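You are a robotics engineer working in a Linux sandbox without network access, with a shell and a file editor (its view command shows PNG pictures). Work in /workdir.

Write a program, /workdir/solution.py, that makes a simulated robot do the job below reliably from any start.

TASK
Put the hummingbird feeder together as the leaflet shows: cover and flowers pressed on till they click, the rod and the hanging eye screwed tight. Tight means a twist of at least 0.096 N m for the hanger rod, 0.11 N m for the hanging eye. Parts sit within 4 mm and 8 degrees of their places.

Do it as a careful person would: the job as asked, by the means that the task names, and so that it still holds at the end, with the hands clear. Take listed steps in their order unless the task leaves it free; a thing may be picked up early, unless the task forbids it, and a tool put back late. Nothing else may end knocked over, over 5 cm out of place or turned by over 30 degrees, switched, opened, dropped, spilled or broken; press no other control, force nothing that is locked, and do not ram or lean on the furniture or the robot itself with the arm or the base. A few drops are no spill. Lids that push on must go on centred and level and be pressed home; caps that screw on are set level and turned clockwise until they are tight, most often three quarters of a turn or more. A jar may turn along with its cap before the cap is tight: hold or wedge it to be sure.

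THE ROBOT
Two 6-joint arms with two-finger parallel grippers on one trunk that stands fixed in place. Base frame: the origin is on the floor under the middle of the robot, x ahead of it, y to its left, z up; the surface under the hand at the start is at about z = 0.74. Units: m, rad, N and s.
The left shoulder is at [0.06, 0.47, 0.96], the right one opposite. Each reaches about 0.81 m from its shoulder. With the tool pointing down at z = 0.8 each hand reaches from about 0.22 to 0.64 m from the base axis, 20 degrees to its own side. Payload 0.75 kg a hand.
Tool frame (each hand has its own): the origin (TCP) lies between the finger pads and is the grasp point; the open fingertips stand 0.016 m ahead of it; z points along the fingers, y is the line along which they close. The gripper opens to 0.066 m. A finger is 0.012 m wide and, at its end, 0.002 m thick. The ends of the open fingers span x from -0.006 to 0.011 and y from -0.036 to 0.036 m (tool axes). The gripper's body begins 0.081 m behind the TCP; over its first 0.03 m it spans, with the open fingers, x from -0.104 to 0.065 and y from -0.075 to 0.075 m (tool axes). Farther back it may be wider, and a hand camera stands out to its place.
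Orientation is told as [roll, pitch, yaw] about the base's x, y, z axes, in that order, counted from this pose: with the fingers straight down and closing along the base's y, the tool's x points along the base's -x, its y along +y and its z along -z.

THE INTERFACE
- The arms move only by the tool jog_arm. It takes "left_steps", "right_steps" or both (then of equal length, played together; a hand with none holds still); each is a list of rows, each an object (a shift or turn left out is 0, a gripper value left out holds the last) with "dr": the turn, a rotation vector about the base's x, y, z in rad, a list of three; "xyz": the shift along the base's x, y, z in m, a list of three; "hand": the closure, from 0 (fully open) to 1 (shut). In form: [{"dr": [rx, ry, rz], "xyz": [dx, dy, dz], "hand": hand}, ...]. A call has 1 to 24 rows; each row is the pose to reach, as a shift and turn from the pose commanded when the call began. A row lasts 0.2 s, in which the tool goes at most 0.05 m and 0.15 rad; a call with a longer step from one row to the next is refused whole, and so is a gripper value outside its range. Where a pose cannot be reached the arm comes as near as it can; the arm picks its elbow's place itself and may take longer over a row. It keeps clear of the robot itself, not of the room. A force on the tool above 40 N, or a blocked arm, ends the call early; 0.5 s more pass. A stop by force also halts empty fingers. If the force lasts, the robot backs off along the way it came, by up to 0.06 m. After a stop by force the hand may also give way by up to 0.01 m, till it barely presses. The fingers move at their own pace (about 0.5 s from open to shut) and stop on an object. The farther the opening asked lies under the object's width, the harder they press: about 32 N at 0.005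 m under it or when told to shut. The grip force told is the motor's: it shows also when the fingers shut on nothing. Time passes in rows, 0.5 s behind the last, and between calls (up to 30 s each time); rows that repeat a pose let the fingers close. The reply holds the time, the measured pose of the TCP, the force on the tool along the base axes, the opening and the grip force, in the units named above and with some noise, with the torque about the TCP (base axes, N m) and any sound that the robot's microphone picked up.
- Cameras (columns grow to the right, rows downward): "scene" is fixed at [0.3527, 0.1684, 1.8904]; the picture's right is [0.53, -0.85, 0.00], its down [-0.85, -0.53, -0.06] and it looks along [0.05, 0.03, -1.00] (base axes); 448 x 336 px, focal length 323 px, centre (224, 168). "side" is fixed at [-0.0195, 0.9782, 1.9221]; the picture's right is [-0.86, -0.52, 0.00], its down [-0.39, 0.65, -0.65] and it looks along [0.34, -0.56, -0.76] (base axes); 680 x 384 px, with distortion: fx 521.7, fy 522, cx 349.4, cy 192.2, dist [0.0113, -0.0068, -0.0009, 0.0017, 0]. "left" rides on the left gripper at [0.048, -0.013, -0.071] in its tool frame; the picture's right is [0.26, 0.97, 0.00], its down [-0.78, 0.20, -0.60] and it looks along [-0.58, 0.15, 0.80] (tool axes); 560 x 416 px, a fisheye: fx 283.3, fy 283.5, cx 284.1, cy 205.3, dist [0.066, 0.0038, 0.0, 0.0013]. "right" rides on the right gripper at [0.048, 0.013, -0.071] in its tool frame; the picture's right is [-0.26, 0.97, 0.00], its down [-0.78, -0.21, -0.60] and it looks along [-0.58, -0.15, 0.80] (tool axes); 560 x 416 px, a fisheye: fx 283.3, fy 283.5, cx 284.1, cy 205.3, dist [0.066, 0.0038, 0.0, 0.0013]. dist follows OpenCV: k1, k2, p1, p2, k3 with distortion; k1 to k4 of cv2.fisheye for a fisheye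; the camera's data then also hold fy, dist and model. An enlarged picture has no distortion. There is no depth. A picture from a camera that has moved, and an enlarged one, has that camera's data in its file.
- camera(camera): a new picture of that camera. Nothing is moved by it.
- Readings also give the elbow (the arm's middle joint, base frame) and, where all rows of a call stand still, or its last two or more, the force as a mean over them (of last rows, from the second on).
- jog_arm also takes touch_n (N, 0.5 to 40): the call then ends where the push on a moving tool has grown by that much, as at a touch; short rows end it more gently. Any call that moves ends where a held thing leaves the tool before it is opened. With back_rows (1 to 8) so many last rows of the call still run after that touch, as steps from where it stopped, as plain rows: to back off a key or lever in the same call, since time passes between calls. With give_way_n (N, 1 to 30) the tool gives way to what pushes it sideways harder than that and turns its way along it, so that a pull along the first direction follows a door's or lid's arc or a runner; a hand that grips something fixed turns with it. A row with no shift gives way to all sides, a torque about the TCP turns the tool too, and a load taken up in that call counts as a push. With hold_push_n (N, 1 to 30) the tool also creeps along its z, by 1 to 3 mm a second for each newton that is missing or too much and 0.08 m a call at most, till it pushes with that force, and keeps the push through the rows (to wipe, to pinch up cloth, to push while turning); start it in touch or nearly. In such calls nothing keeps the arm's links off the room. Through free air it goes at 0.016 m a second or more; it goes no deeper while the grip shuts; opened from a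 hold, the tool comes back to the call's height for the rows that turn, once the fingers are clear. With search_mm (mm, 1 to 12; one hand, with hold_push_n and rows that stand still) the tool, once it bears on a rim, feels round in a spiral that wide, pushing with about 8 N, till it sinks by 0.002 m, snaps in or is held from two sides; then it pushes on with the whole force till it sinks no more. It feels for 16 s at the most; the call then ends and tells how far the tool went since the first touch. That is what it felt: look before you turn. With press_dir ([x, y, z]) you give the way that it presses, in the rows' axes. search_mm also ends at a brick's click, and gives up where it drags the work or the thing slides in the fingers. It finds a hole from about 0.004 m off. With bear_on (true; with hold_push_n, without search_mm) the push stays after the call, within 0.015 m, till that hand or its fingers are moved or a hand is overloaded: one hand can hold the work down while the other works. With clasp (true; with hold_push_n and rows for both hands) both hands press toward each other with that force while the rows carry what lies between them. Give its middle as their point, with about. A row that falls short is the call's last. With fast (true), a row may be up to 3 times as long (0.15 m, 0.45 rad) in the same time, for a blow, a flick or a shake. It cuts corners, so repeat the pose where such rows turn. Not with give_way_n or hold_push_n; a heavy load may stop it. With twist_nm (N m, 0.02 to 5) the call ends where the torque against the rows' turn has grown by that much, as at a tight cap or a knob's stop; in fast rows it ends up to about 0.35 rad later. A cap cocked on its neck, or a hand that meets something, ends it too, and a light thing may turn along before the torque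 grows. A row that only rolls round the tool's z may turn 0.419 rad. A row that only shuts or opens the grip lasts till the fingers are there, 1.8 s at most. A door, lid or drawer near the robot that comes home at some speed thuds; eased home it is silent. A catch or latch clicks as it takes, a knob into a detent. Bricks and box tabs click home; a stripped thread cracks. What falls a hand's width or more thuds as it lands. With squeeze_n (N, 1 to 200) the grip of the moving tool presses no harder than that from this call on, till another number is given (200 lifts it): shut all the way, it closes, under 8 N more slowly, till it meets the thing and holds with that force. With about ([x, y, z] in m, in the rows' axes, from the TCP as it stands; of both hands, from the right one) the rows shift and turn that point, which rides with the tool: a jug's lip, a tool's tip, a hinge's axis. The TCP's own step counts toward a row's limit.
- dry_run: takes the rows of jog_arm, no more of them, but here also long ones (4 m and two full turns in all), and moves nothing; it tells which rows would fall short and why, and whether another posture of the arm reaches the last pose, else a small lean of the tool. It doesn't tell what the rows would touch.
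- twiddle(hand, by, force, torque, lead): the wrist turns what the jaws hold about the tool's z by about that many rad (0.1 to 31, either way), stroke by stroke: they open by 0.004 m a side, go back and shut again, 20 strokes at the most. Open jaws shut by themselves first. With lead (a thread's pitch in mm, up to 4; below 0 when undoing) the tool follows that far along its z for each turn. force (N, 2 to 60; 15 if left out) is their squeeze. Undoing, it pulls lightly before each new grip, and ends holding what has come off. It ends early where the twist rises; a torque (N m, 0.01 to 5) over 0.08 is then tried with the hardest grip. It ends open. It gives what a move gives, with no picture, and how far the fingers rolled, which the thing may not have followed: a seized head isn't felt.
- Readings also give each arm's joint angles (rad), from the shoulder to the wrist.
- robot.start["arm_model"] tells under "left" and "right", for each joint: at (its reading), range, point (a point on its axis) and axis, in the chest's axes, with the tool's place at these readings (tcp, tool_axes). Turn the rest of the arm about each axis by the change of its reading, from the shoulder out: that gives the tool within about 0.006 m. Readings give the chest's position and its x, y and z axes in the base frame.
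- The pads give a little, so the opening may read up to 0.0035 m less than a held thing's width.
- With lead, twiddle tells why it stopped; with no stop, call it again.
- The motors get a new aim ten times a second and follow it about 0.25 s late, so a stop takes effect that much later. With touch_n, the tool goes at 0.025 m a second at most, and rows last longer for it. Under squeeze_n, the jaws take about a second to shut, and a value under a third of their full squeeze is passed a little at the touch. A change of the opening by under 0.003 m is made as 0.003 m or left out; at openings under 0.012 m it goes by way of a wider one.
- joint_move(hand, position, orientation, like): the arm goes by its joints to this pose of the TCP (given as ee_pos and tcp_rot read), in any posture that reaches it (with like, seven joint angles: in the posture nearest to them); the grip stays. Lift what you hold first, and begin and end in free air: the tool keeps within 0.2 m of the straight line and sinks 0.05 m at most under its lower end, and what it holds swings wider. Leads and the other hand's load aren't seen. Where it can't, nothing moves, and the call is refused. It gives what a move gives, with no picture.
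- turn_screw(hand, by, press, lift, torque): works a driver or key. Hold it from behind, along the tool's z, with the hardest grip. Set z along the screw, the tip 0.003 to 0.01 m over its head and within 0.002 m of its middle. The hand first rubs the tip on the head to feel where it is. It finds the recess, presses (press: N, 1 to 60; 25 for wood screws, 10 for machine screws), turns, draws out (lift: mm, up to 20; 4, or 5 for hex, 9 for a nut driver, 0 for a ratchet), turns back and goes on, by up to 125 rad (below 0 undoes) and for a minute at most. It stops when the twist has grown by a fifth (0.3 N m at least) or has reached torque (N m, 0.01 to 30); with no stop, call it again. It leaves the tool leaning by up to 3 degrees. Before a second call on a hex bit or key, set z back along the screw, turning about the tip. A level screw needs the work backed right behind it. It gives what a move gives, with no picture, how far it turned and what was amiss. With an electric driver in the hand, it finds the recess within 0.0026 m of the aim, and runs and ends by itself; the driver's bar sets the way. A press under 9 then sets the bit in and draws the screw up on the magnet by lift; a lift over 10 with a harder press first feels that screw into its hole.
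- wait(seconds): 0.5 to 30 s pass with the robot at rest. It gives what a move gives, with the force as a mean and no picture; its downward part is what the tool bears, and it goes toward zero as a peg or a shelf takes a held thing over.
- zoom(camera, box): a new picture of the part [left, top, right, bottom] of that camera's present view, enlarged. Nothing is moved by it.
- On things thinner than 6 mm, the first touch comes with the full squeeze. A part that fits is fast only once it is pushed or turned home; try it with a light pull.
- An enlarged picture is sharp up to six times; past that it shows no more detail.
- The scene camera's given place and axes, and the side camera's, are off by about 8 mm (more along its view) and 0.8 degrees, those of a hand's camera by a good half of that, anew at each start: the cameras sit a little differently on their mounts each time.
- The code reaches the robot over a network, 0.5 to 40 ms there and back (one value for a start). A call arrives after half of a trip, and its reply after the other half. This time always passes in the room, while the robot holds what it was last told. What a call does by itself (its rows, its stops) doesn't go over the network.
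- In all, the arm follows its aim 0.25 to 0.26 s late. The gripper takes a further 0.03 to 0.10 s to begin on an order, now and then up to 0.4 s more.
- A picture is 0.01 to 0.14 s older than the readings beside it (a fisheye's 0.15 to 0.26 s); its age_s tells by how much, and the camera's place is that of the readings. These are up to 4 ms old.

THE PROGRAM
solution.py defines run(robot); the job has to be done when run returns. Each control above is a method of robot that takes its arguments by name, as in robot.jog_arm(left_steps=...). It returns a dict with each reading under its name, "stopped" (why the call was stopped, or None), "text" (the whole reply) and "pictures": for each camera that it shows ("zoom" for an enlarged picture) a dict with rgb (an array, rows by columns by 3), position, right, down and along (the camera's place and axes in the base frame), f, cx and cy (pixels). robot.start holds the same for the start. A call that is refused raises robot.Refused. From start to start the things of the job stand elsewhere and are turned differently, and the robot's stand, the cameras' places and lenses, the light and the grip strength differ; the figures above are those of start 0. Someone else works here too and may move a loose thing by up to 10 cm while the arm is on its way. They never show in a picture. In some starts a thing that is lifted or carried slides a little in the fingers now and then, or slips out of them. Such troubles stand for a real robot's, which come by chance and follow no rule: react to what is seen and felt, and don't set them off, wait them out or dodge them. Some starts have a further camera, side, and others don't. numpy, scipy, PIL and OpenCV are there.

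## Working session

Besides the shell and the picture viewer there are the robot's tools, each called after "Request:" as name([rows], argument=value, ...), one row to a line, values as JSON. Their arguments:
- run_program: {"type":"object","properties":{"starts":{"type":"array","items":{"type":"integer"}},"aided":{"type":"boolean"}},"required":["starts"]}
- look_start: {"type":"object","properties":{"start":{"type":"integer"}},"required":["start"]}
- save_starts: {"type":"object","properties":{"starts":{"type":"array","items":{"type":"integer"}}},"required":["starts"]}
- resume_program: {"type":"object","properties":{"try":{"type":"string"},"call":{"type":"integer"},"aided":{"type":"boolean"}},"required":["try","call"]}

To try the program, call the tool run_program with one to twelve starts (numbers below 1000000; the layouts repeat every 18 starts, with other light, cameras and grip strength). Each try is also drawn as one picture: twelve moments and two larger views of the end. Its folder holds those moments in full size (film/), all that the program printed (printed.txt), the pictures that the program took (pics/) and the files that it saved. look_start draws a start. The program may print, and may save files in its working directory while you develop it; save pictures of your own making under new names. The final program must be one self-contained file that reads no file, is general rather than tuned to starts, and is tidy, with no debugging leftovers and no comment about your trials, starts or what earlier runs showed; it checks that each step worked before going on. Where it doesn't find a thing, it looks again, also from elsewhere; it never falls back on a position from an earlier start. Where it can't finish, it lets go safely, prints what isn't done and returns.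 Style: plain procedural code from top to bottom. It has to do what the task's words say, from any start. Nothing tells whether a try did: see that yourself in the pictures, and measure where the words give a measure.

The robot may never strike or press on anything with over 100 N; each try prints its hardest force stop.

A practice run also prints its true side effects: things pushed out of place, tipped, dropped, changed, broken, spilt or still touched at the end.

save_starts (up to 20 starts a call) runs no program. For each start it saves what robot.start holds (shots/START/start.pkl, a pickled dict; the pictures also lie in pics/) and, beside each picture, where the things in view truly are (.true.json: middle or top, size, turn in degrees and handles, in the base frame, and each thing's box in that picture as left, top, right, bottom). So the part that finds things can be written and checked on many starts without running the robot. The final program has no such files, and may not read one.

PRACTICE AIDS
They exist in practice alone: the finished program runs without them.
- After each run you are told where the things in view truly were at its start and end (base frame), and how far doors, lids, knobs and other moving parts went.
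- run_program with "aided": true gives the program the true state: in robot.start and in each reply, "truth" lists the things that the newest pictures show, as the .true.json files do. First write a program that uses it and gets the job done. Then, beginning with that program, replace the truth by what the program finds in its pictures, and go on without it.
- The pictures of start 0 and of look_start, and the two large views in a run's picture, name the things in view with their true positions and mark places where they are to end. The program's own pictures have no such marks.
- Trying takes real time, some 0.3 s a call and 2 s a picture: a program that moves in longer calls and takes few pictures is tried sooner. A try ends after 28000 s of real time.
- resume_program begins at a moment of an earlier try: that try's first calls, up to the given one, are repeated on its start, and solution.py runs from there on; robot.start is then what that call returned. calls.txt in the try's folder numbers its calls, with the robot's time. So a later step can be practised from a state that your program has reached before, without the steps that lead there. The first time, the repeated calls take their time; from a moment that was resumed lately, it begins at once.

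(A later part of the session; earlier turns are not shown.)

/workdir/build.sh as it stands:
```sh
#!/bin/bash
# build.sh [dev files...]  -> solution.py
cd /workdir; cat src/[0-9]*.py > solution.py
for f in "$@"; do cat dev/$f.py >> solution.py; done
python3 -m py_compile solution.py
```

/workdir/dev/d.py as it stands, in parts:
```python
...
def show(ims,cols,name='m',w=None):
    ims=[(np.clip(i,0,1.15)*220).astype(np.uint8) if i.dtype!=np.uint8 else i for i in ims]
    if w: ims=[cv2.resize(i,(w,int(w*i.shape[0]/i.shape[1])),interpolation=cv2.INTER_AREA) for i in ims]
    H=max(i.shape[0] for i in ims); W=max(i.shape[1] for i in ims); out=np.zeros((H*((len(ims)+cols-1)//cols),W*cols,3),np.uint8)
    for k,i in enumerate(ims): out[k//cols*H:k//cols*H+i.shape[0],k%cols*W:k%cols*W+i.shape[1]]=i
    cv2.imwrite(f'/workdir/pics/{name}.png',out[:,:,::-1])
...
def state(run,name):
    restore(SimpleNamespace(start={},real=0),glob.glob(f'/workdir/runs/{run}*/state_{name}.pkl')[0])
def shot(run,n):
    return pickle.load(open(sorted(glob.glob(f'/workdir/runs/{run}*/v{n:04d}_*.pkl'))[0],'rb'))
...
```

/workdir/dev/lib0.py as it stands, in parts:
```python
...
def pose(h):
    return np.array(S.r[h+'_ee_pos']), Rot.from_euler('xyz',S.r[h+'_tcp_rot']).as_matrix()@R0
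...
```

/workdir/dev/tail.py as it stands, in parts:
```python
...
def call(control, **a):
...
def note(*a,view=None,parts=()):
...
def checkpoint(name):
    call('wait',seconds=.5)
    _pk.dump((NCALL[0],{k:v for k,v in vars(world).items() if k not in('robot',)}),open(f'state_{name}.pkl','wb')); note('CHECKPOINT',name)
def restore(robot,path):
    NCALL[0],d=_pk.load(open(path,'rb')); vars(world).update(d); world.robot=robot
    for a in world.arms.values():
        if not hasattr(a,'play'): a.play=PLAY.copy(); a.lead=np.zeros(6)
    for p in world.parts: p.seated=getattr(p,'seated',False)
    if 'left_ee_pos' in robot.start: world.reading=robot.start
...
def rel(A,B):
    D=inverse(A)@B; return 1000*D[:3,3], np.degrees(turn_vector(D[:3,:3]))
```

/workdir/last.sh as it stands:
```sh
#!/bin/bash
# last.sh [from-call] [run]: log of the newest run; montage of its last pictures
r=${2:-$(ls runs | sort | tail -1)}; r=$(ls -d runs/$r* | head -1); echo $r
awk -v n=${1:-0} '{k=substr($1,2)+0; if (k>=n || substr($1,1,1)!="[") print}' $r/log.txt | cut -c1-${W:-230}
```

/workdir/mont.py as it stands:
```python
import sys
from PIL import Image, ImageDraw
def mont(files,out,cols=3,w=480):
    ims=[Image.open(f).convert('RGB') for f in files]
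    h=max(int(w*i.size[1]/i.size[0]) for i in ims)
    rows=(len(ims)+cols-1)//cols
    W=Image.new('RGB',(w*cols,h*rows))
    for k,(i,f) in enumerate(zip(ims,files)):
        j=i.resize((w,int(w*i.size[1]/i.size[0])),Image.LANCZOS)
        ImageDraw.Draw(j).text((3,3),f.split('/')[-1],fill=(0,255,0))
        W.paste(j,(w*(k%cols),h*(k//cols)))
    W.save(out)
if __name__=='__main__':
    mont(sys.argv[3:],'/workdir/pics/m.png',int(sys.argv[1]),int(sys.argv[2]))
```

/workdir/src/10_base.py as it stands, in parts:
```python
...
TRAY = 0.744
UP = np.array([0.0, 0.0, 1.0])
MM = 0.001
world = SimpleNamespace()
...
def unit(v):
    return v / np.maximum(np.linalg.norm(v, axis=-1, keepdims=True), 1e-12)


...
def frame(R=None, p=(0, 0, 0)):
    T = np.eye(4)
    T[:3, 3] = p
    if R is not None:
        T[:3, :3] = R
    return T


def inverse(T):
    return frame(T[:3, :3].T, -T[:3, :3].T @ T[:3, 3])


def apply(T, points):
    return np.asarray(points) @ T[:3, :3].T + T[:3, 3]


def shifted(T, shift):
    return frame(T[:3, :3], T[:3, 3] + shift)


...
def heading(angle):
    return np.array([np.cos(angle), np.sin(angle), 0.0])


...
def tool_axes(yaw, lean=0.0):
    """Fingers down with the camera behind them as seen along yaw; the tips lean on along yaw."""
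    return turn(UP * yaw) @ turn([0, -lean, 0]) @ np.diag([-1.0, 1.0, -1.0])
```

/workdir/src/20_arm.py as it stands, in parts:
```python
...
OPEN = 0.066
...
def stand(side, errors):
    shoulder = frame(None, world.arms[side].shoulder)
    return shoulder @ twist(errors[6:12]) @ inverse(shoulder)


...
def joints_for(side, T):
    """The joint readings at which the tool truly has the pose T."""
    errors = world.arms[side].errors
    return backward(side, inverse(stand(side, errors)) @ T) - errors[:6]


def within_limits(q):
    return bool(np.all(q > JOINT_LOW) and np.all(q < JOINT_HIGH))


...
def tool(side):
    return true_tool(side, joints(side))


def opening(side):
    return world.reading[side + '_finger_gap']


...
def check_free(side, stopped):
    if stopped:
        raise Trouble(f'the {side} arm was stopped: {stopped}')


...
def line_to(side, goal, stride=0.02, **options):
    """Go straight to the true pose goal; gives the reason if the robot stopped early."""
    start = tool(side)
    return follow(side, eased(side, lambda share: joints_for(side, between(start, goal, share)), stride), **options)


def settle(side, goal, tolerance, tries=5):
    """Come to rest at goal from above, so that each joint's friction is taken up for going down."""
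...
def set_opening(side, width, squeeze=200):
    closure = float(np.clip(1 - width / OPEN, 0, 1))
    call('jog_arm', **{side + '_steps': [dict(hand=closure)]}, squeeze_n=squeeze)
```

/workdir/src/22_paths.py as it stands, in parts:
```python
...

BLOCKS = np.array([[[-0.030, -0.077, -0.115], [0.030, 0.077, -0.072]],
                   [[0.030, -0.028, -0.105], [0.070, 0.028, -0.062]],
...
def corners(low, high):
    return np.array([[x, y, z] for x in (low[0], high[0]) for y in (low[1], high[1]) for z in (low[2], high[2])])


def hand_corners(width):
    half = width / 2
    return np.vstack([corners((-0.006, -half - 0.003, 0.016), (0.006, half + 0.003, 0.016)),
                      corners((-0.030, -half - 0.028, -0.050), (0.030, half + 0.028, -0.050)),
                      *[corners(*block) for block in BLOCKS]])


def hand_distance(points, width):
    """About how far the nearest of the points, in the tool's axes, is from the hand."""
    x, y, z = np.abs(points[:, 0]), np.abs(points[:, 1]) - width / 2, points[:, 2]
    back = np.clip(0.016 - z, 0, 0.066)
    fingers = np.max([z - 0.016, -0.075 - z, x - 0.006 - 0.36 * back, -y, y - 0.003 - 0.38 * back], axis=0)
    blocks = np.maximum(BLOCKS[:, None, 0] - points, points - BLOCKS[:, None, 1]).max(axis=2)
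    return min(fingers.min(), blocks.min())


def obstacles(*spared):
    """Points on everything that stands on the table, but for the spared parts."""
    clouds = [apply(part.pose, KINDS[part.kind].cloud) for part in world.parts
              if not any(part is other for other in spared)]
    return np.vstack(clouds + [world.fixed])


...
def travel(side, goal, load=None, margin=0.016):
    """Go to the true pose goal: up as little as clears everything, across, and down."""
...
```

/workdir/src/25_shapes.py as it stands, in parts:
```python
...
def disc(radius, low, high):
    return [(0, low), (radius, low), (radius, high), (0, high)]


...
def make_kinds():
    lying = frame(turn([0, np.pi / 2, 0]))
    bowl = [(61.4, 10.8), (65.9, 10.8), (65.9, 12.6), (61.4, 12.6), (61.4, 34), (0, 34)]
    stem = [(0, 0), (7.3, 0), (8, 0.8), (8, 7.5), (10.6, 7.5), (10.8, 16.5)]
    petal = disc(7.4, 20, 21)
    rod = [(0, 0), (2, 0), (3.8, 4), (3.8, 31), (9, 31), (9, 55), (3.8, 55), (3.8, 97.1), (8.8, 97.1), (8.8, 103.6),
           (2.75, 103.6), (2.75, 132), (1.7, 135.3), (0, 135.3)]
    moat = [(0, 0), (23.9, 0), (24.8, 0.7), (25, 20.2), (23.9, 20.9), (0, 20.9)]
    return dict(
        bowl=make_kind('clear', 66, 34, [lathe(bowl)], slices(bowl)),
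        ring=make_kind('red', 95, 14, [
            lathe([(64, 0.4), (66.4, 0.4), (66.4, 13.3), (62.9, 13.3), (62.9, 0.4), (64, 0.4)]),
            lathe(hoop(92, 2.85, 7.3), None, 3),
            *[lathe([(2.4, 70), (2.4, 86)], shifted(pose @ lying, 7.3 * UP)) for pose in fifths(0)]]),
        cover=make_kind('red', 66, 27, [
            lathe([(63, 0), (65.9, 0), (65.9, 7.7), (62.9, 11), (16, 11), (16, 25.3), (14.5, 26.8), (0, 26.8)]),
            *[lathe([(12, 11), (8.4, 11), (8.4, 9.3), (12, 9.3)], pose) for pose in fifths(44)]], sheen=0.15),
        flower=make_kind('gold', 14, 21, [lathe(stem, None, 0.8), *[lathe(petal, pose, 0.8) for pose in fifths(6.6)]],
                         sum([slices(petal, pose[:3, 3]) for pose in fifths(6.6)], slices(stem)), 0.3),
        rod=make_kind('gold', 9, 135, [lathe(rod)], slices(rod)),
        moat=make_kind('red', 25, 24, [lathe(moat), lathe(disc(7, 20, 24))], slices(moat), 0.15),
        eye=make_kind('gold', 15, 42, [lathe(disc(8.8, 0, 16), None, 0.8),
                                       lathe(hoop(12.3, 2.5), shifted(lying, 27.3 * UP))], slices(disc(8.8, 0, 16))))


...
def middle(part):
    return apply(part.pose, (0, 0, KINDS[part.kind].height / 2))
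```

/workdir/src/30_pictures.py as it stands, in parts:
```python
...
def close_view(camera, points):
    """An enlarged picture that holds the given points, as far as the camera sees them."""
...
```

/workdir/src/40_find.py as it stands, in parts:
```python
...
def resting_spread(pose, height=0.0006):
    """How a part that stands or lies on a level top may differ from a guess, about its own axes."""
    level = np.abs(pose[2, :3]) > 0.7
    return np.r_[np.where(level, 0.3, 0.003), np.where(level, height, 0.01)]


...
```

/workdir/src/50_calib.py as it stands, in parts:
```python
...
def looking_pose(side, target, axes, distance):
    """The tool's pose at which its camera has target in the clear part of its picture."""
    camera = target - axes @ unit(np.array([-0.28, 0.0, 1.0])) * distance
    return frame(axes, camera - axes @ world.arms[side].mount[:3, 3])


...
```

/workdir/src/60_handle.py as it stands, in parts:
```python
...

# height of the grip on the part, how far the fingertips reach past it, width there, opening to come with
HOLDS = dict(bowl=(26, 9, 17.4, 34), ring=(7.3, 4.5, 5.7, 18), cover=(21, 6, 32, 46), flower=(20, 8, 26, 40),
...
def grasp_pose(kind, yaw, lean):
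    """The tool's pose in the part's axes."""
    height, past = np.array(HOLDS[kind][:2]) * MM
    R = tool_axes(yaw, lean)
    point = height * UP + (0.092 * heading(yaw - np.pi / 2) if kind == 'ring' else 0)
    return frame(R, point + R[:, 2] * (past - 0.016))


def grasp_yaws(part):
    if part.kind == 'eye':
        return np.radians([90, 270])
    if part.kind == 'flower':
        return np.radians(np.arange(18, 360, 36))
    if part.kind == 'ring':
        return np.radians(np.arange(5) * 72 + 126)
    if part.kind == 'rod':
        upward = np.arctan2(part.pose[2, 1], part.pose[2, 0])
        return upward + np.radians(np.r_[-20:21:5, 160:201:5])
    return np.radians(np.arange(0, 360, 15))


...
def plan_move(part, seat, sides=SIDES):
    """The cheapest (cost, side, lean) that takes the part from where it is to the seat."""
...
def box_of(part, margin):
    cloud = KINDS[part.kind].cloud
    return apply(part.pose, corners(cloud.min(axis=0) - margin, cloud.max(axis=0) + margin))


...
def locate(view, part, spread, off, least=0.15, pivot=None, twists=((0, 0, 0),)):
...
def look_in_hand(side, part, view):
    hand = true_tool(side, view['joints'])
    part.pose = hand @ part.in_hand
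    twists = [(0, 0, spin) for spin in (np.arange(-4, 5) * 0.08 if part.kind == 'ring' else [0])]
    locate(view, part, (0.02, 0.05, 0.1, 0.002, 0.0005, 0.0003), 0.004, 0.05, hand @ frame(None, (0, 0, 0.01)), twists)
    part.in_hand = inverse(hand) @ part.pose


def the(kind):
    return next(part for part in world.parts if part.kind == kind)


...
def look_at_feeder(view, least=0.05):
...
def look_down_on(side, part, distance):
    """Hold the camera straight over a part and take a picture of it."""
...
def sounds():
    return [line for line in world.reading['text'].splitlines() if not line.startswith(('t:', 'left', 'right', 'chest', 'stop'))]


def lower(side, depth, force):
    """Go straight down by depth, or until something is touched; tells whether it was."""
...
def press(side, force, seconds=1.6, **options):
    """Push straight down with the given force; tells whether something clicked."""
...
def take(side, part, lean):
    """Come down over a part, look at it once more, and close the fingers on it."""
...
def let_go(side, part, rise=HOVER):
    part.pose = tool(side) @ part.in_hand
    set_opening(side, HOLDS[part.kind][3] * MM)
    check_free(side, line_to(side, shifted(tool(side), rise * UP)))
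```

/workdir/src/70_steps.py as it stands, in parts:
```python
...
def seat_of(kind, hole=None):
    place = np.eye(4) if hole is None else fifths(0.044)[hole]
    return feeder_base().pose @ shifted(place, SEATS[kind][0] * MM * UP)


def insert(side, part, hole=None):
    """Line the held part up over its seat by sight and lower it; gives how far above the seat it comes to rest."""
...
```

View /workdir/pics/m.png

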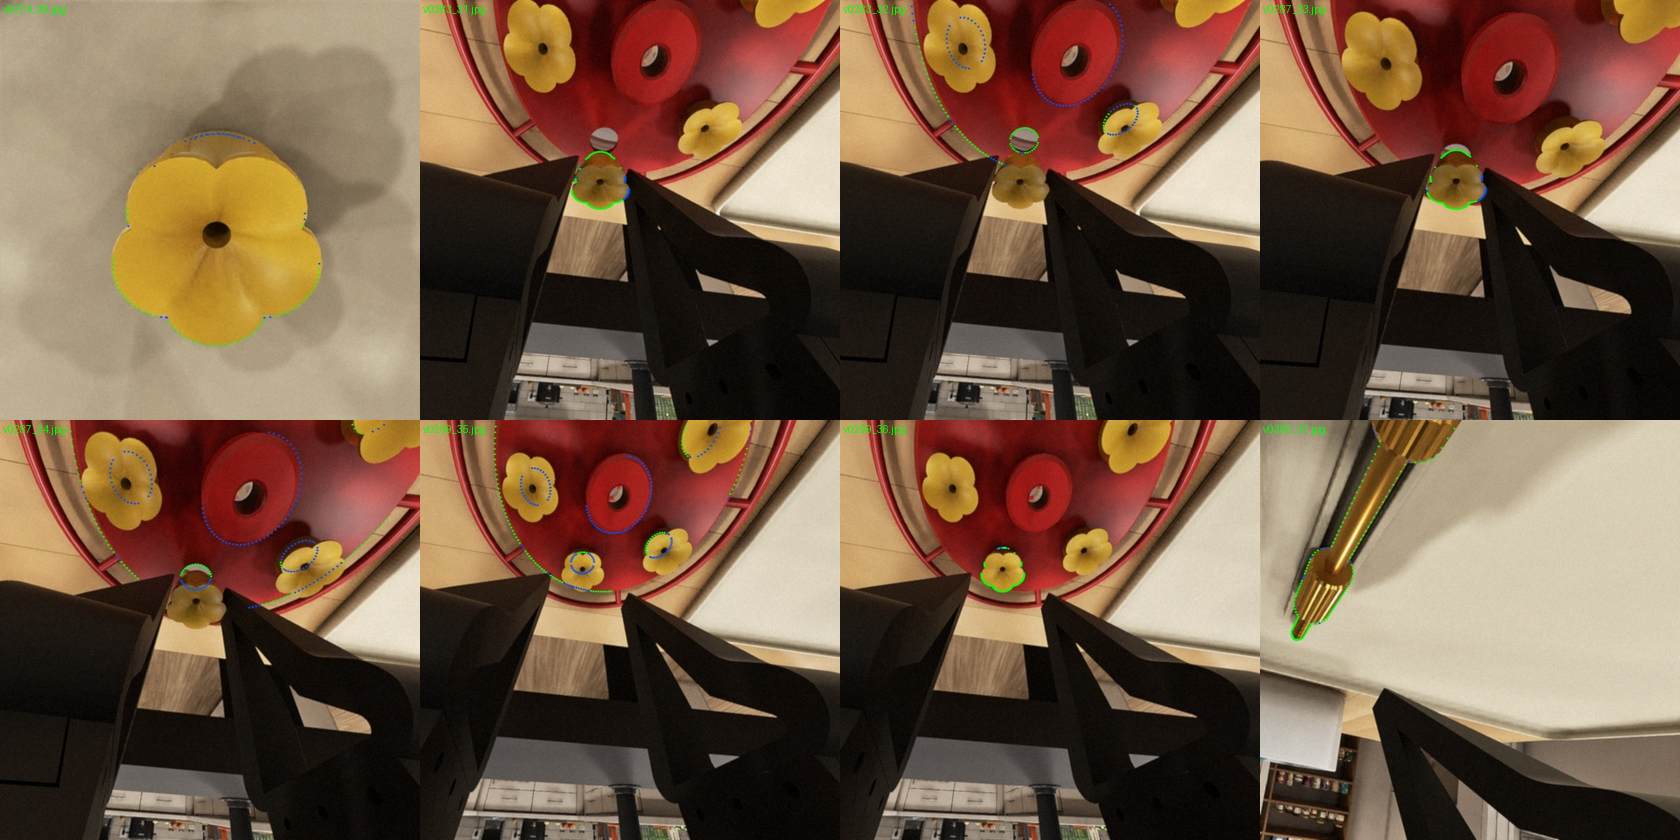

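```bash
cd /workdir && ./last.sh 305; tail -4 runs/024*/trace.txt | cut -c1-200; ls runs/024*/film
```

```text
runs/024_start0
[305] locate rod 0.5 [ 0.14 -0.16  0.  ] [ 0.04 -0.    0.08] v0305_37
[309] lower 14.3 [  0.85  -0.27 -13.65] False [-4.8, -0.1, 2.3] []
[309] at grasp [ 0.18 -0.18  0.63]
[310] grip 0.0219 32.4
[307] jog_arm l n=11 want [ -6.51   0.46 -53.55] got [ -4.3   0.8 -31.5] F [-11.7, 0.2, 3.7] M [0.05, 0.08, 0.15] gap 0.03 {}  []
[308] jog_arm l n=10 want [ 2.44 -0.39  0.59] got [ 1.8 -0.3 -0.1] F [-12.1, 0.5, 3.6] M [0.03, 0.07, 0.16] gap 0.03 {}  []
[309] jog_arm l n=6 want [ -0.23  -0.03 -14.37] got [  0.9  -0.3 -13.7] F [-4.8, -0.1, 2.3] M [0.03, 0.15, 0.17] gap 0.03 {'touch_n': 8}  []
[310] jog_arm l n=1 want [0 0 0] got [ 0.3  0.  -0.2] F [-0.3, -0.2, 3.1] M [0.02, 0.31, 0.37] gap 0.0219 {'squeeze_n': 200}  []
00_313s.png
01_330s.png
02_348s.png
03_367s.png
04_389s.png
05_409s.png
06_455s.png
07_481s.png
08_509s.png
09_537s.png
10_568s.png
11_578s.png
```

```bash
cd /workdir && cat > dev/r7.py <<'E'
def run(robot):
    restore(robot,'/workdir/runs/024_start0/state_flowers.pkl')
    rod=the('rod'); side='left'
    set_opening(side,OPEN)
    for yaw,lean in ((0,-.27),(0,.45),(1.3,0.5)):
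        T=looking_pose(side,middle(rod),tool_axes(yaw,lean),.15)
        if not within_limits(joints_for(side,T)): note('no',joints_for(side,T)); continue
        travel(side,T)
        view=close_view(side,box_of(rod,.005)); locate(view,rod,resting_spread(rod.pose),.003,-1)
E
./build.sh tail r7
```

```text
(no output)
```

Request:
resume_program(try="024_start0", call=300)

```text
start 0: the program ran to its end; ended at 568 s after 6 calls; force stops 0; side effects: none; picture: runs/025_start0/film.png
truly, at the start (base frame, m): nectar bowl middle [0.559, 0.286, 0.757], turned -135.0 degrees; perch ring middle [0.45, 0.585, 0.751], turned -90.0 degrees; ant moat middle [0.693, -0.178, 0.752], turned 27.0 degrees; feeder cover middle [0.565, 0.023, 0.757], turned -94.0 degrees; feeding flower middle [0.364, 0.07, 0.754], turned -90.0 degrees; feeding flower middle [0.364, 0.008, 0.754], turned -90.0 degrees; feeding flower middle [0.364, -0.054, 0.754], turned -90.0 degrees; feeding flower middle [0.447, 0.099, 0.754], turned -168.0 degrees; feeding flower middle [0.55, 0.13, 0.75], turned 11.0 degrees; hanger rod middle [0.618, 0.606, 0.753], turned -180.0 degrees; hanging eye middle [0.422, -0.117, 0.765], turned -90.0 degrees; cream parts tray middle [0.482, -0.025, 0.747], turned -90.0 degrees
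truly, at the end (base frame, m): nectar bowl middle [0.438, 0.231, 0.757], turned -146.0 degrees; perch ring middle [0.437, 0.231, 0.759], turned -176.0 degrees; ant moat middle [0.693, -0.178, 0.752], turned 27.0 degrees; feeder cover middle [0.438, 0.231, 0.781], turned 114.0 degrees; feeding flower middle [0.478, 0.249, 0.781], turned -16.0 degrees; feeding flower middle [0.434, 0.275, 0.781], turned 54.0 degrees; feeding flower middle [0.395, 0.241, 0.782], turned 137.0 degrees; feeding flower middle [0.467, 0.198, 0.781], turned 125.0 degrees; feeding flower middle [0.416, 0.193, 0.781], turned 11.0 degrees; hanger rod middle [0.618, 0.606, 0.753], turned -180.0 degrees; hanging eye middle [0.422, -0.117, 0.765], turned -90.0 degrees; cream parts tray middle [0.49, 0.596, 0.747], turned -90.0 degrees; small white wash tub middle [0.657, 0.885, 0.782], turned -90.0 degrees; teal t-shirt middle [0.656, 0.899, 0.777], its own corners (two of the hem, then the upper outer ends) [[0.573, 0.89, 0.746], [0.643, 0.904, 0.745], [0.702, 0.802, 0.745], [0.597, 0.974, 0.745]], the middle of its top edge [0.745, 0.874, 0.746], 20% lying open; hummingbird feeder leaflet middle [0.814, 0.287, 0.873], turned -92.0 degrees; checked napkin middle [0.895, 0.868, 0.765], its own corners [[0.95, 0.929, 0.765], [0.924, 0.809, 0.741], [0.938, 0.79, 0.741], [0.85, 0.966, 0.741]], 20% lying open
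```

```bash
cd /workdir && ./last.sh; python3 mont.py 3 560 runs/025*/pics/*zoom.png
```

```text
runs/025_start0
[301] no [0.21 1.29 0.2  0.11 1.91 0.27]
[304] locate rod 0.72 [-0.25  0.35  0.42] [ 0.02 -0.01 -0.09] v0304_1
[306] locate rod 0.53 [ 0.07 -1.01  0.16] [-0.    0.01  0.02] v0306_2
```

View /workdir/pics/m.png

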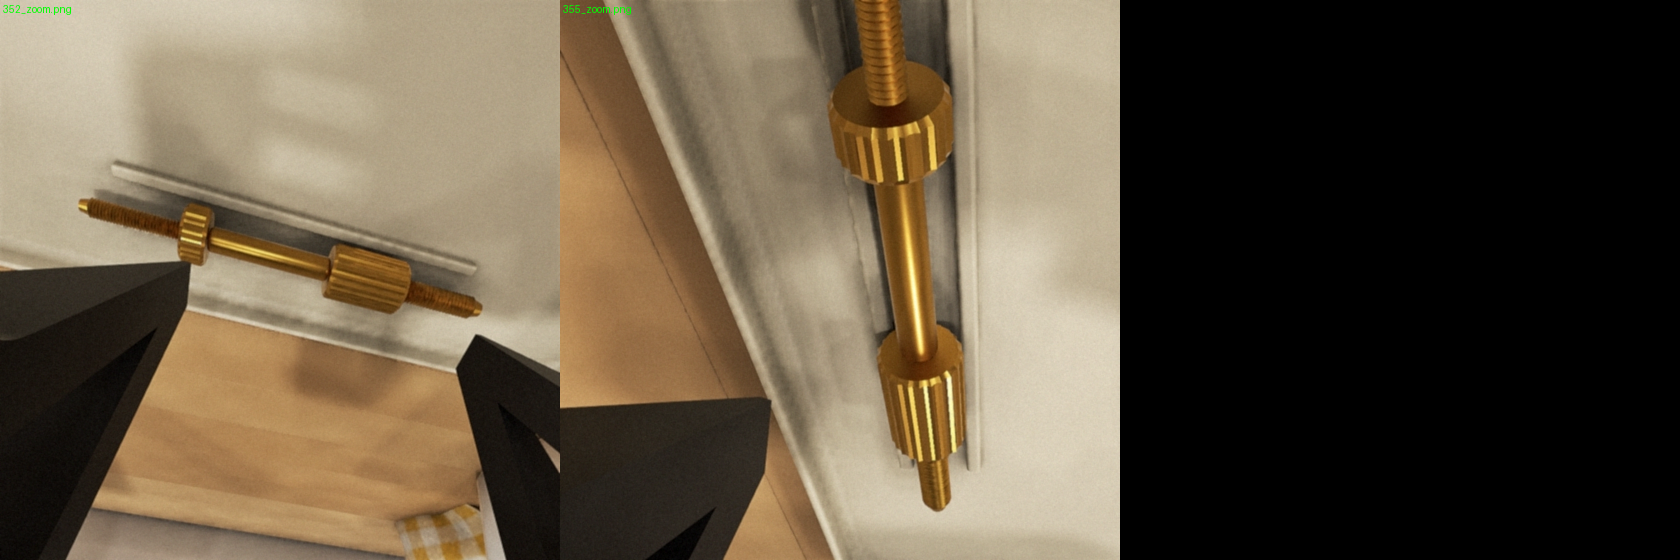

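```bash
cd /workdir && cat > dev/r7.py <<'E'
def run(robot):
    restore(robot,'/workdir/runs/024_start0/state_flowers.pkl')
    rod=the('rod'); side='left'
    set_opening(side,.02)
    for p,yaw,lean in [((.47,.58),1.3,l) for l in (0,.4,.8,-.4,-.8)]+[((.47,.58),0,l) for l in (0,.4)]+[('r',1.57,0)]:
        R=tool_axes(yaw,lean)
        if p=='r':
            set_opening(side,.0215); p=middle(rod)[:2]+0.0; R=grasp_pose('rod',np.arctan2(rod.pose[2,1],rod.pose[2,0]),-np.pi/2)[:3,:3]; R=rod.pose[:3,:3]@R
        T=frame(R,np.array([*p,TRAY])-R[:,2]*.016)
        if not within_limits(joints_for(side,T)): note('no',joints_for(side,T)); continue
        travel(side,shifted(T,.04*UP)); settle(side,shifted(T,.014*UP),.002,2)
        lower(side,.02,3); note('LEAN',lean,'tip',1000*(apply(tool(side),(0,0,.016))-(*p,TRAY)),world.reading['left_force'])
        line_to(side,shifted(T,.04*UP))
E
./build.sh tail r7
```

```text
(no output)
```

Request:
resume_program(try="024_start0", call=300)

```text
start 0: the program ran to its end; ended at 639 s after 36 calls; force stops 0; side effects: none; picture: runs/026_start0/film.png
truly, at the start (base frame, m): nectar bowl middle [0.559, 0.286, 0.757], turned -135.0 degrees; perch ring middle [0.45, 0.585, 0.751], turned -90.0 degrees; ant moat middle [0.693, -0.178, 0.752], turned 27.0 degrees; feeder cover middle [0.565, 0.023, 0.757], turned -94.0 degrees; feeding flower middle [0.364, 0.07, 0.754], turned -90.0 degrees; feeding flower middle [0.364, 0.008, 0.754], turned -90.0 degrees; feeding flower middle [0.364, -0.054, 0.754], turned -90.0 degrees; feeding flower middle [0.447, 0.099, 0.754], turned -168.0 degrees; feeding flower middle [0.55, 0.13, 0.75], turned 11.0 degrees; hanger rod middle [0.618, 0.606, 0.753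], turned -180.0 degrees; hanging eye middle [0.422, -0.117, 0.765], turned -90.0 degrees; cream parts tray middle [0.482, -0.025, 0.747], turned -90.0 degrees
truly, at the end (base frame, m): nectar bowl middle [0.438, 0.231, 0.757], turned -146.0 degrees; perch ring middle [0.437, 0.231, 0.759], turned -176.0 degrees; ant moat middle [0.693, -0.178, 0.752], turned 27.0 degrees; feeder cover middle [0.438, 0.231, 0.781], turned 114.0 degrees; feeding flower middle [0.478, 0.249, 0.781], turned -16.0 degrees; feeding flower middle [0.434, 0.275, 0.781], turned 54.0 degrees; feeding flower middle [0.395, 0.241, 0.782], turned 137.0 degrees; feeding flower middle [0.467, 0.198, 0.781], turned 125.0 degrees; feeding flower middle [0.416, 0.193, 0.781], turned 11.0 degrees; hanger rod middle [0.619, 0.606, 0.753], turned -180.0 degrees; hanging eye middle [0.422, -0.117, 0.765], turned -90.0 degrees; cream parts tray middle [0.49, 0.596, 0.747], turned -90.0 degrees; small white wash tub middle [0.657, 0.885, 0.782], turned -90.0 degrees; teal t-shirt middle [0.656, 0.899, 0.777], its own corners (two of the hem, then the upper outer ends) [[0.573, 0.89, 0.746], [0.643, 0.904, 0.745], [0.702, 0.802, 0.745], [0.597, 0.974, 0.745]], the middle of its top edge [0.745, 0.874, 0.746], 20% lying open; hummingbird feeder leaflet middle [0.814, 0.287, 0.873], turned -92.0 degrees; checked napkin middle [0.895, 0.868, 0.765], its own corners [[0.95, 0.929, 0.765], [0.924, 0.809, 0.741], [0.938, 0.79, 0.741], [0.85, 0.966, 0.741]], 20% lying open
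```

```bash
cd /workdir && ./last.sh | grep -v "] lower"
```

```text
runs/026_start0
[305] LEAN 0 tip [ 0.71 -0.65 -0.59] [-2.3, -0.1, 3.7]
[310] LEAN 0.4 tip [-0.11 -0.36  2.82] [-2.8, 1.1, 2.8]
[315] LEAN 0.8 tip [ 1.64 -1.13  6.08] [1.4, 0.4, 3.7]
[322] LEAN -0.4 tip [2.12 0.81 0.56] [-1.1, -1.2, -0.5]
[326] LEAN -0.8 tip [-0.02 -0.82  4.18] [-2.1, -1.2, 2.1]
[330] LEAN 0 tip [-0.28  0.3  -0.6 ] [-2.9, -0.2, 2.1]
[331] no [ 0.3   0.46  2.14 -0.6   0.19  0.96]
[335] LEAN 0 tip [0.1  0.27 6.43] [-4.9, -0.8, -0.3]
```

```bash
cd /workdir && cat > dev/t6.py <<'E'
from d import *
state('024','flowers')
def ray(v,u):
    d=np.array([(u[0]-v['cx']+.5)/v['f'],(u[1]-v['cy']+.5)/v['f'],1]); return v['pose'][:3,3], unit(v['pose'][:3,:3]@d)
v1,p1,_=shot('025',304); v2,p2,_=shot('025',306)
def tri(*rs):
    A=sum(np.eye(3)-np.outer(d,d) for o,d in rs); b=sum((np.eye(3)-np.outer(d,d))@o for o,d in rs); return np.linalg.solve(A,b)
X=tri(ray(v1,(475,270)),ray(v2,(413,467))); print(1000*X,1000*apply(inverse(p1[0][1]),X),p1[0][1][:3,:3])
show([cv2.resize(v1['rgb'][230:330,400:500],None,fx=5,fy=5,interpolation=cv2.INTER_CUBIC),cv2.resize(v2['rgb'][420:520,330:430],None,fx=5,fy=5,interpolation=cv2.INTER_CUBIC)],2)
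E
python3 dev/t6.py; grep "^.33[45]" runs/026*/trace.txt | cut -c1-200
```

```text
[609.0001 670.4609 744.712 ] [ 8.745  -9.2154  6.3425] [[ 0.0001  1.      0.0067]
 [ 0.0005  0.0067 -1.    ]
 [-1.      0.0001 -0.0005]]
[334] jog_arm l n=10 want [ -1.47  -2.01 -24.3 ] got [ -0.4   0.3 -20.9] F [-4.5, -0.6, 2.6] M [0.04, -0.01, -0.02] gap 0.0205 {}  []
[335] jog_arm l n=8 want [ -0.38  -0.13 -19.98] got [ 0.3 -1.1 -8.7] F [-4.9, -0.8, -0.3] M [0.03, -0.25, 0.01] gap 0.0205 {'touch_n': 3} stopped in row 5 (left hand): the force on the tool changed by
```

View /workdir/pics/m.png

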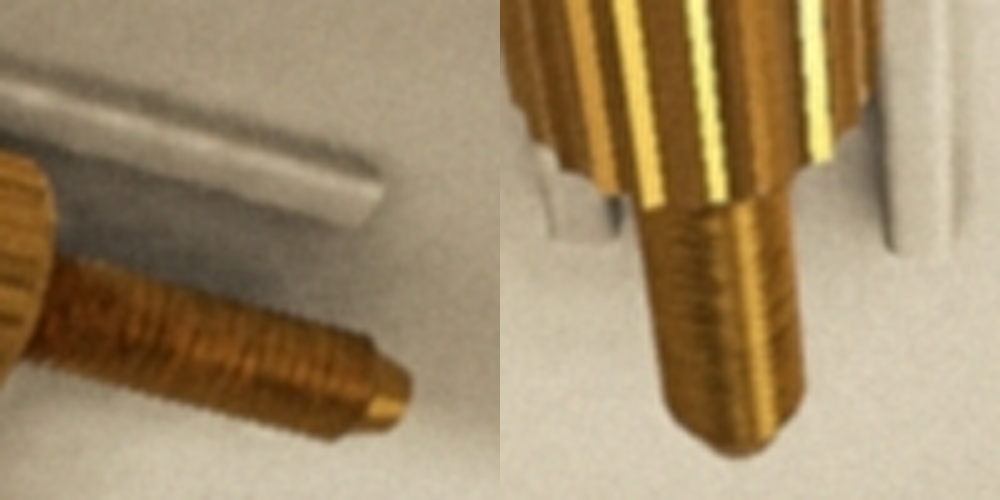

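```bash
cd /workdir && python3 - <<'E'
p='src/60_handle.py'; s=open(p).read()
a=s.index("# height of the grip"); b=s.index("def grasp_yaws")
s=s[:a]+'''# height of the grip on the part, how far the fingertips' lowest corner reaches past it, width there, opening to come with
HOLDS = dict(bowl=(26, 9, 17.4, 34), ring=(7.3, 4.5, 5.7, 18), cover=(21, 7, 32, 46), flower=(20, 6.5, 26, 40),
             rod=(46, 4.3, 18, 30), moat=(13, 8, 50, 64), eye=(11, 7, 17.6, 34))
HOVER = 0.045


def grasp_pose(kind, yaw, lean):
    """The tool's pose in the part's axes; the rod is taken as it lies, the other parts as they stand."""
    height, past = np.array(HOLDS[kind][:2]) * MM
    R = tool_axes(yaw, lean)
    down = (np.sign(lean) * heading(yaw) if kind == 'rod' else -UP) @ R
    ahead = (past - TIP_HALF * abs(down[0])) / down[2]
    point = height * UP + (0.092 * heading(yaw - np.pi / 2) if kind == 'ring' else 0)
    return frame(R, point + R @ (-TIP[0], 0, ahead - TIP[2]))


'''+s[b:]
s=s.replace("hand @ frame(None, (0, 0, 0.01)), twists)","hand @ frame(None, 0.7 * TIP), twists)")
open(p,'w').write(s)
p='src/22_paths.py'; s=open(p).read()
s=s.replace("BLOCKS = np","TIP, TIP_HALF = np.array([0.002, 0.0, 0.0155]), 0.0075\nBLOCKS = np")
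s=s.replace("corners((-0.006, -half - 0.003, 0.016), (0.006, half + 0.003, 0.016))","corners(TIP - (TIP_HALF, half + 0.003, 0), TIP + (TIP_HALF, half + 0.003, 0))")
s=s.replace("x, y, z = np.abs(points[:, 0]),","x, y, z = np.abs(points[:, 0] - TIP[0]),").replace("back = np.clip(0.016 - z, 0, 0.066)","back = np.clip(TIP[2] - z, 0, 0.066)").replace("[z - 0.016, -0.075 - z, x - 0.006 - 0.36 * back,","[z - TIP[2], -0.075 - z, x - TIP_HALF - 0.36 * back,")
open(p,'w').write(s)
p='src/25_shapes.py'; s=open(p).read()
s=s.replace("(10.6, 7.5), (10.8, 16.5)]","(10.75, 7.5), (10.9, 16.5)]").replace("petal = disc(7.4, 20, 21)","petal = disc(7.55, 20, 21)")
open(p,'w').write(s)
E
cat > dev/r7.py <<'E'
def run(robot):
    restore(robot,'/workdir/runs/024_start0/state_flowers.pkl'); NCALL[0]=291
    side='left'
    press(side,20,1.0,search_mm=3)
    note(world.reading['text'])
    press(side,1); set_opening(side,.04); line_to(side,shifted(tool(side),.04*UP))
    look_at_feeder(look_down_on(side,the('cover'),.19))
    checkpoint('flowers')
    rod=the('rod')
    cost, side, lean = plan_move(rod, seat_of('rod'),['left']); note('PLAN',cost,side,lean)
    take(side,rod,lean)
    checkpoint('rodheld')
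    insert(side,rod)
    checkpoint('rodin')
E
./build.sh tail r7
```

```text
(no output)
```

Request:
resume_program(try="024_start0", call=291)

```text
start 0: the program ran to its end; ended at 609 s after 33 calls; force stops 0; side effects: feeder rod is still touched; picture: runs/027_start0/film.png
truly, at the start (base frame, m): nectar bowl middle [0.559, 0.286, 0.757], turned -135.0 degrees; perch ring middle [0.45, 0.585, 0.751], turned -90.0 degrees; ant moat middle [0.693, -0.178, 0.752], turned 27.0 degrees; feeder cover middle [0.565, 0.023, 0.757], turned -94.0 degrees; feeding flower middle [0.364, 0.07, 0.754], turned -90.0 degrees; feeding flower middle [0.364, 0.008, 0.754], turned -90.0 degrees; feeding flower middle [0.364, -0.054, 0.754], turned -90.0 degrees; feeding flower middle [0.447, 0.099, 0.754], turned -168.0 degrees; feeding flower middle [0.55, 0.13, 0.75], turned 11.0 degrees; hanger rod middle [0.618, 0.606, 0.753], turned -180.0 degrees; hanging eye middle [0.422, -0.117, 0.765], turned -90.0 degrees; cream parts tray middle [0.482, -0.025, 0.747], turned -90.0 degrees
truly, at the end (base frame, m): nectar bowl middle [0.437, 0.231, 0.757], turned -146.0 degrees; perch ring middle [0.435, 0.232, 0.759], turned -176.0 degrees; ant moat middle [0.693, -0.178, 0.752], turned 27.0 degrees; feeder cover middle [0.437, 0.231, 0.781], turned 114.0 degrees; feeding flower middle [0.477, 0.249, 0.781], turned -16.0 degrees; feeding flower middle [0.432, 0.275, 0.781], turned 54.0 degrees; feeding flower middle [0.394, 0.241, 0.781], turned 138.0 degrees; feeding flower middle [0.466, 0.198, 0.781], turned 125.0 degrees; feeding flower middle [0.414, 0.193, 0.781], turned 11.0 degrees; hanger rod middle [0.437, 0.231, 0.839],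 turned -173.0 degrees; hanging eye middle [0.422, -0.117, 0.765], turned -90.0 degrees; cream parts tray middle [0.482, -0.025, 0.747], turned -90.0 degrees; hummingbird feeder leaflet middle [0.814, 0.287, 0.873], turned -92.0 degrees; cream parts tray middle [0.49, 0.596, 0.747], turned -90.0 degrees
```

```bash
cd /workdir && W=420 ./last.sh | grep -v "^left\|^right\|^chest"; python3 mont.py 3 560 $(ls runs/027*/v*.jpg | tail -6)
```

```text
runs/027_start0
[292] press 20 [ 1.9  -0.78 -7.43] stopped in row 5 (left hand): it sank and bears again, or is held from two sides; the commanded pose is now the measured one [1.7, -1.3, 5.9] ['the left tool went since the first touch: [0.0008, -0.0002, -0.0071]', 'heard: snap']
[292] t: 547.5
the left tool went since the first touch: [0.0008, -0.0002, -0.0071]
heard: snap
stopped in row 5 (left hand): it sank and bears again, or is held from two sides; the commanded pose is now the measured one
[293] press 1 [ 0.   -0.09 -0.  ] None [1.5, -1.9, 5.8] []
[299] locate cover 0.43 [ 0.26  0.29 -0.  ] [0.   0.   0.02] v0299_1
[300] CHECKPOINT flowers
[300] PLAN 1.915738010154986 left -0.7853981633974483
[304] locate rod 0.52 [-0.06  0.76  0.  ] [0.   0.   0.35] v0304_2
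[308] lower 13.7 [ -0.76  -1.51 -14.63] False [-12.9, 0.0, 4.5] []
[308] at grasp [-0.24 -0.84 -0.89]
[309] grip 0.0167 32.0
[310] CHECKPOINT rodheld
[315] locate rod 0.27 [-0.58  0.2   0.58] [0.23 0.35 0.12] v0315_3
[315] locate cover 0.21 [ 0.53  0.61 -0.  ] [-0.   -0.    0.04] v0315_4
[316] settled [-0.    0.01 34.92]
[317] locate rod 0.26 [-0.18  0.09  0.11] [0.18 0.43 0.29] v0317_5
[317] locate cover 0.25 [ 0.22  0.1  -0.  ] [-0.  0.  0.] v0317_6
[322] settled [-0.38 -0.34 34.91]
[323] lower 39.0 [ -1.02   0.39 -27.28] True [-5.8, 2.5, -1.1] []
[323] z [-1.4   0.06  7.63]
[324] CHECKPOINT rodin
```

View /workdir/pics/m.png

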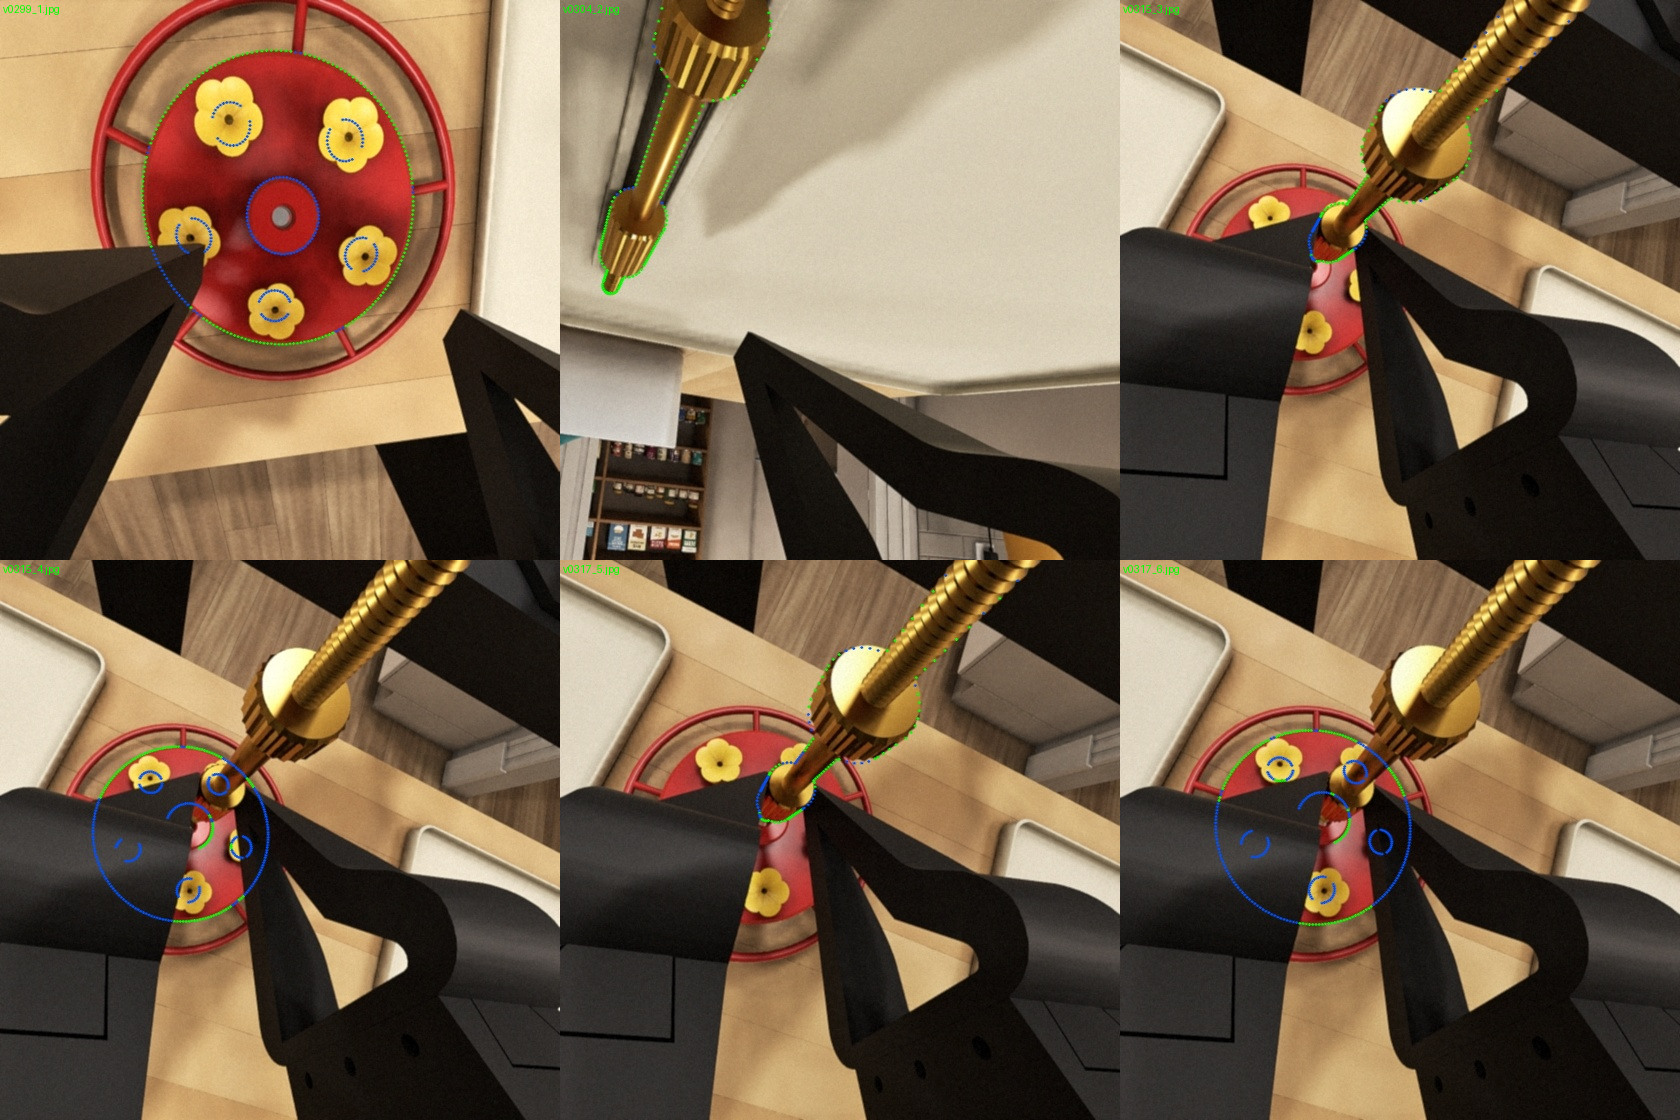

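```bash
cd /workdir && cat > dev/r8.py <<'E'
def run(robot):
    restore(robot,'/workdir/runs/027_start0/state_rodin.pkl')
    side='left'; rod=the('rod')
    let_go(side,rod,0.0)
    check_free(side,line_to(side,shifted(tool(side),-.05*tool(side)[:3,2]+0.01*UP)))
    rod.pose=shifted(seat_of('rod'),.0076*UP)
    set_opening(side,.04)
    cloud=obstacles(rod)
    poses=[frame(tool_axes(y),apply(rod.pose,(0,0,.094+.0155))) for y in np.radians(np.arange(0,360,15))]
    T=min(poses,key=lambda T:abs(joints_for(side,T)[5]))
    travel(side,shifted(T,.055*UP))
    view=close_view(side,box_of(rod,.01)); locate(view,rod,(.05,.05,.01,.001,.001,.001),.005,0); note(rel(seat_of('rod'),rod.pose))
    settle(side,shifted(T,.01*UP),.0006); lower(side,tool(side)[2,3]-T[2,3],6)
    checkpoint('collar')
    for k in range(4):
        t0=tool(side); r=call('twiddle',hand=side,by=6.28,force=15,torque=0.13,lead=1.25)
        note('twiddle',1000*(tool(side)-t0)[:3,3],r['stopped'],sounds(),r['left_moment'],r['t'],opening(side))
        view=close_view(side,box_of(the('cover'),.01)); look_at_feeder(view,-1); locate(view,rod,(.02,.02,.01,.001,.001,.003),.005,-1); note(rel(seat_of('rod'),rod.pose))
E
./build.sh tail r8
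```

```text
(no output)
```

Request:
resume_program(try="027_start0", call=324)

```text
start 0: the program crashed; ended at 621 s after 8 calls; force stops 0; side effects: none; picture: runs/028_start0/film.png
truly, at the start (base frame, m): nectar bowl middle [0.559, 0.286, 0.757], turned -135.0 degrees; perch ring middle [0.45, 0.585, 0.751], turned -90.0 degrees; ant moat middle [0.693, -0.178, 0.752], turned 27.0 degrees; feeder cover middle [0.565, 0.023, 0.757], turned -94.0 degrees; feeding flower middle [0.364, 0.07, 0.754], turned -90.0 degrees; feeding flower middle [0.364, 0.008, 0.754], turned -90.0 degrees; feeding flower middle [0.364, -0.054, 0.754], turned -90.0 degrees; feeding flower middle [0.447, 0.099, 0.754], turned -168.0 degrees; feeding flower middle [0.55, 0.13, 0.75], turned 11.0 degrees; hanger rod middle [0.618, 0.606, 0.753], turned -180.0 degrees; hanging eye middle [0.422, -0.117, 0.765], turned -90.0 degrees; cream parts tray middle [0.482, -0.025, 0.747], turned -90.0 degrees
truly, at the end (base frame, m): nectar bowl middle [0.437, 0.231, 0.757], turned -146.0 degrees; perch ring middle [0.435, 0.232, 0.759], turned -176.0 degrees; ant moat middle [0.693, -0.178, 0.752], turned 27.0 degrees; feeder cover middle [0.437, 0.231, 0.781], turned 114.0 degrees; feeding flower middle [0.477, 0.249, 0.781], turned -16.0 degrees; feeding flower middle [0.432, 0.275, 0.781], turned 54.0 degrees; feeding flower middle [0.394, 0.241, 0.781], turned 138.0 degrees; feeding flower middle [0.466, 0.198, 0.781], turned 125.0 degrees; feeding flower middle [0.414, 0.193, 0.781], turned 11.0 degrees; hanger rod middle [0.437, 0.231, 0.839], turned -173.0 degrees; hanging eye middle [0.422, -0.117, 0.765], turned -90.0 degrees; cream parts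 tray middle [0.482, -0.025, 0.747], turned -90.0 degrees; hummingbird feeder leaflet middle [0.814, 0.287, 0.873], turned -92.0 degrees; cream parts tray middle [0.49, 0.596, 0.747], turned -90.0 degrees
Traceback (most recent call last):
  File "solution.py", line 1280, in run
    view=close_view(side,box_of(rod,.01)); locate(view,rod,(.05,.05,.01,.001,.001,.001),.005,0); note(rel(seat_of('rod'),rod.pose))
                                           ~~~~~~^^^^^^^^^^^^^^^^^^^^^^^^^^^^^^^^^^^^^^^^^^^^^^
  File "solution.py", line 1051, in locate
    raise Trouble(f'the {part.kind} is not where it was')
<run_path>.Trouble: the rod is not where it was
```

```bash
cd /workdir && W=520 ./last.sh; python3 mont.py 3 560 $(ls runs/028*/v*.jpg | sed -n '1p;3p;9p')
```

```text
runs/028_start0
[332] locate rod -0.13 [ 0.56 -0.2  -0.05] [-0.4  -0.    0.12] v0332_1
```

View /workdir/runs/028_start0/v0332_1.jpg

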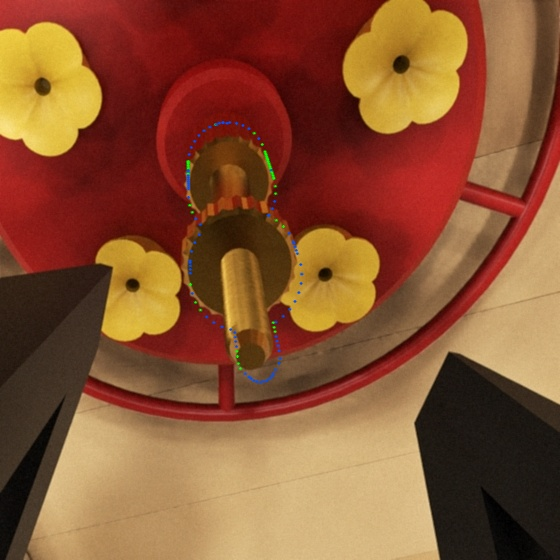

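```bash
cd /workdir && sed -i 's/,.005,0); note(rel/,.005,-1); note(rel/' dev/r8.py && ./build.sh tail r8
```

```text
(no output)
```

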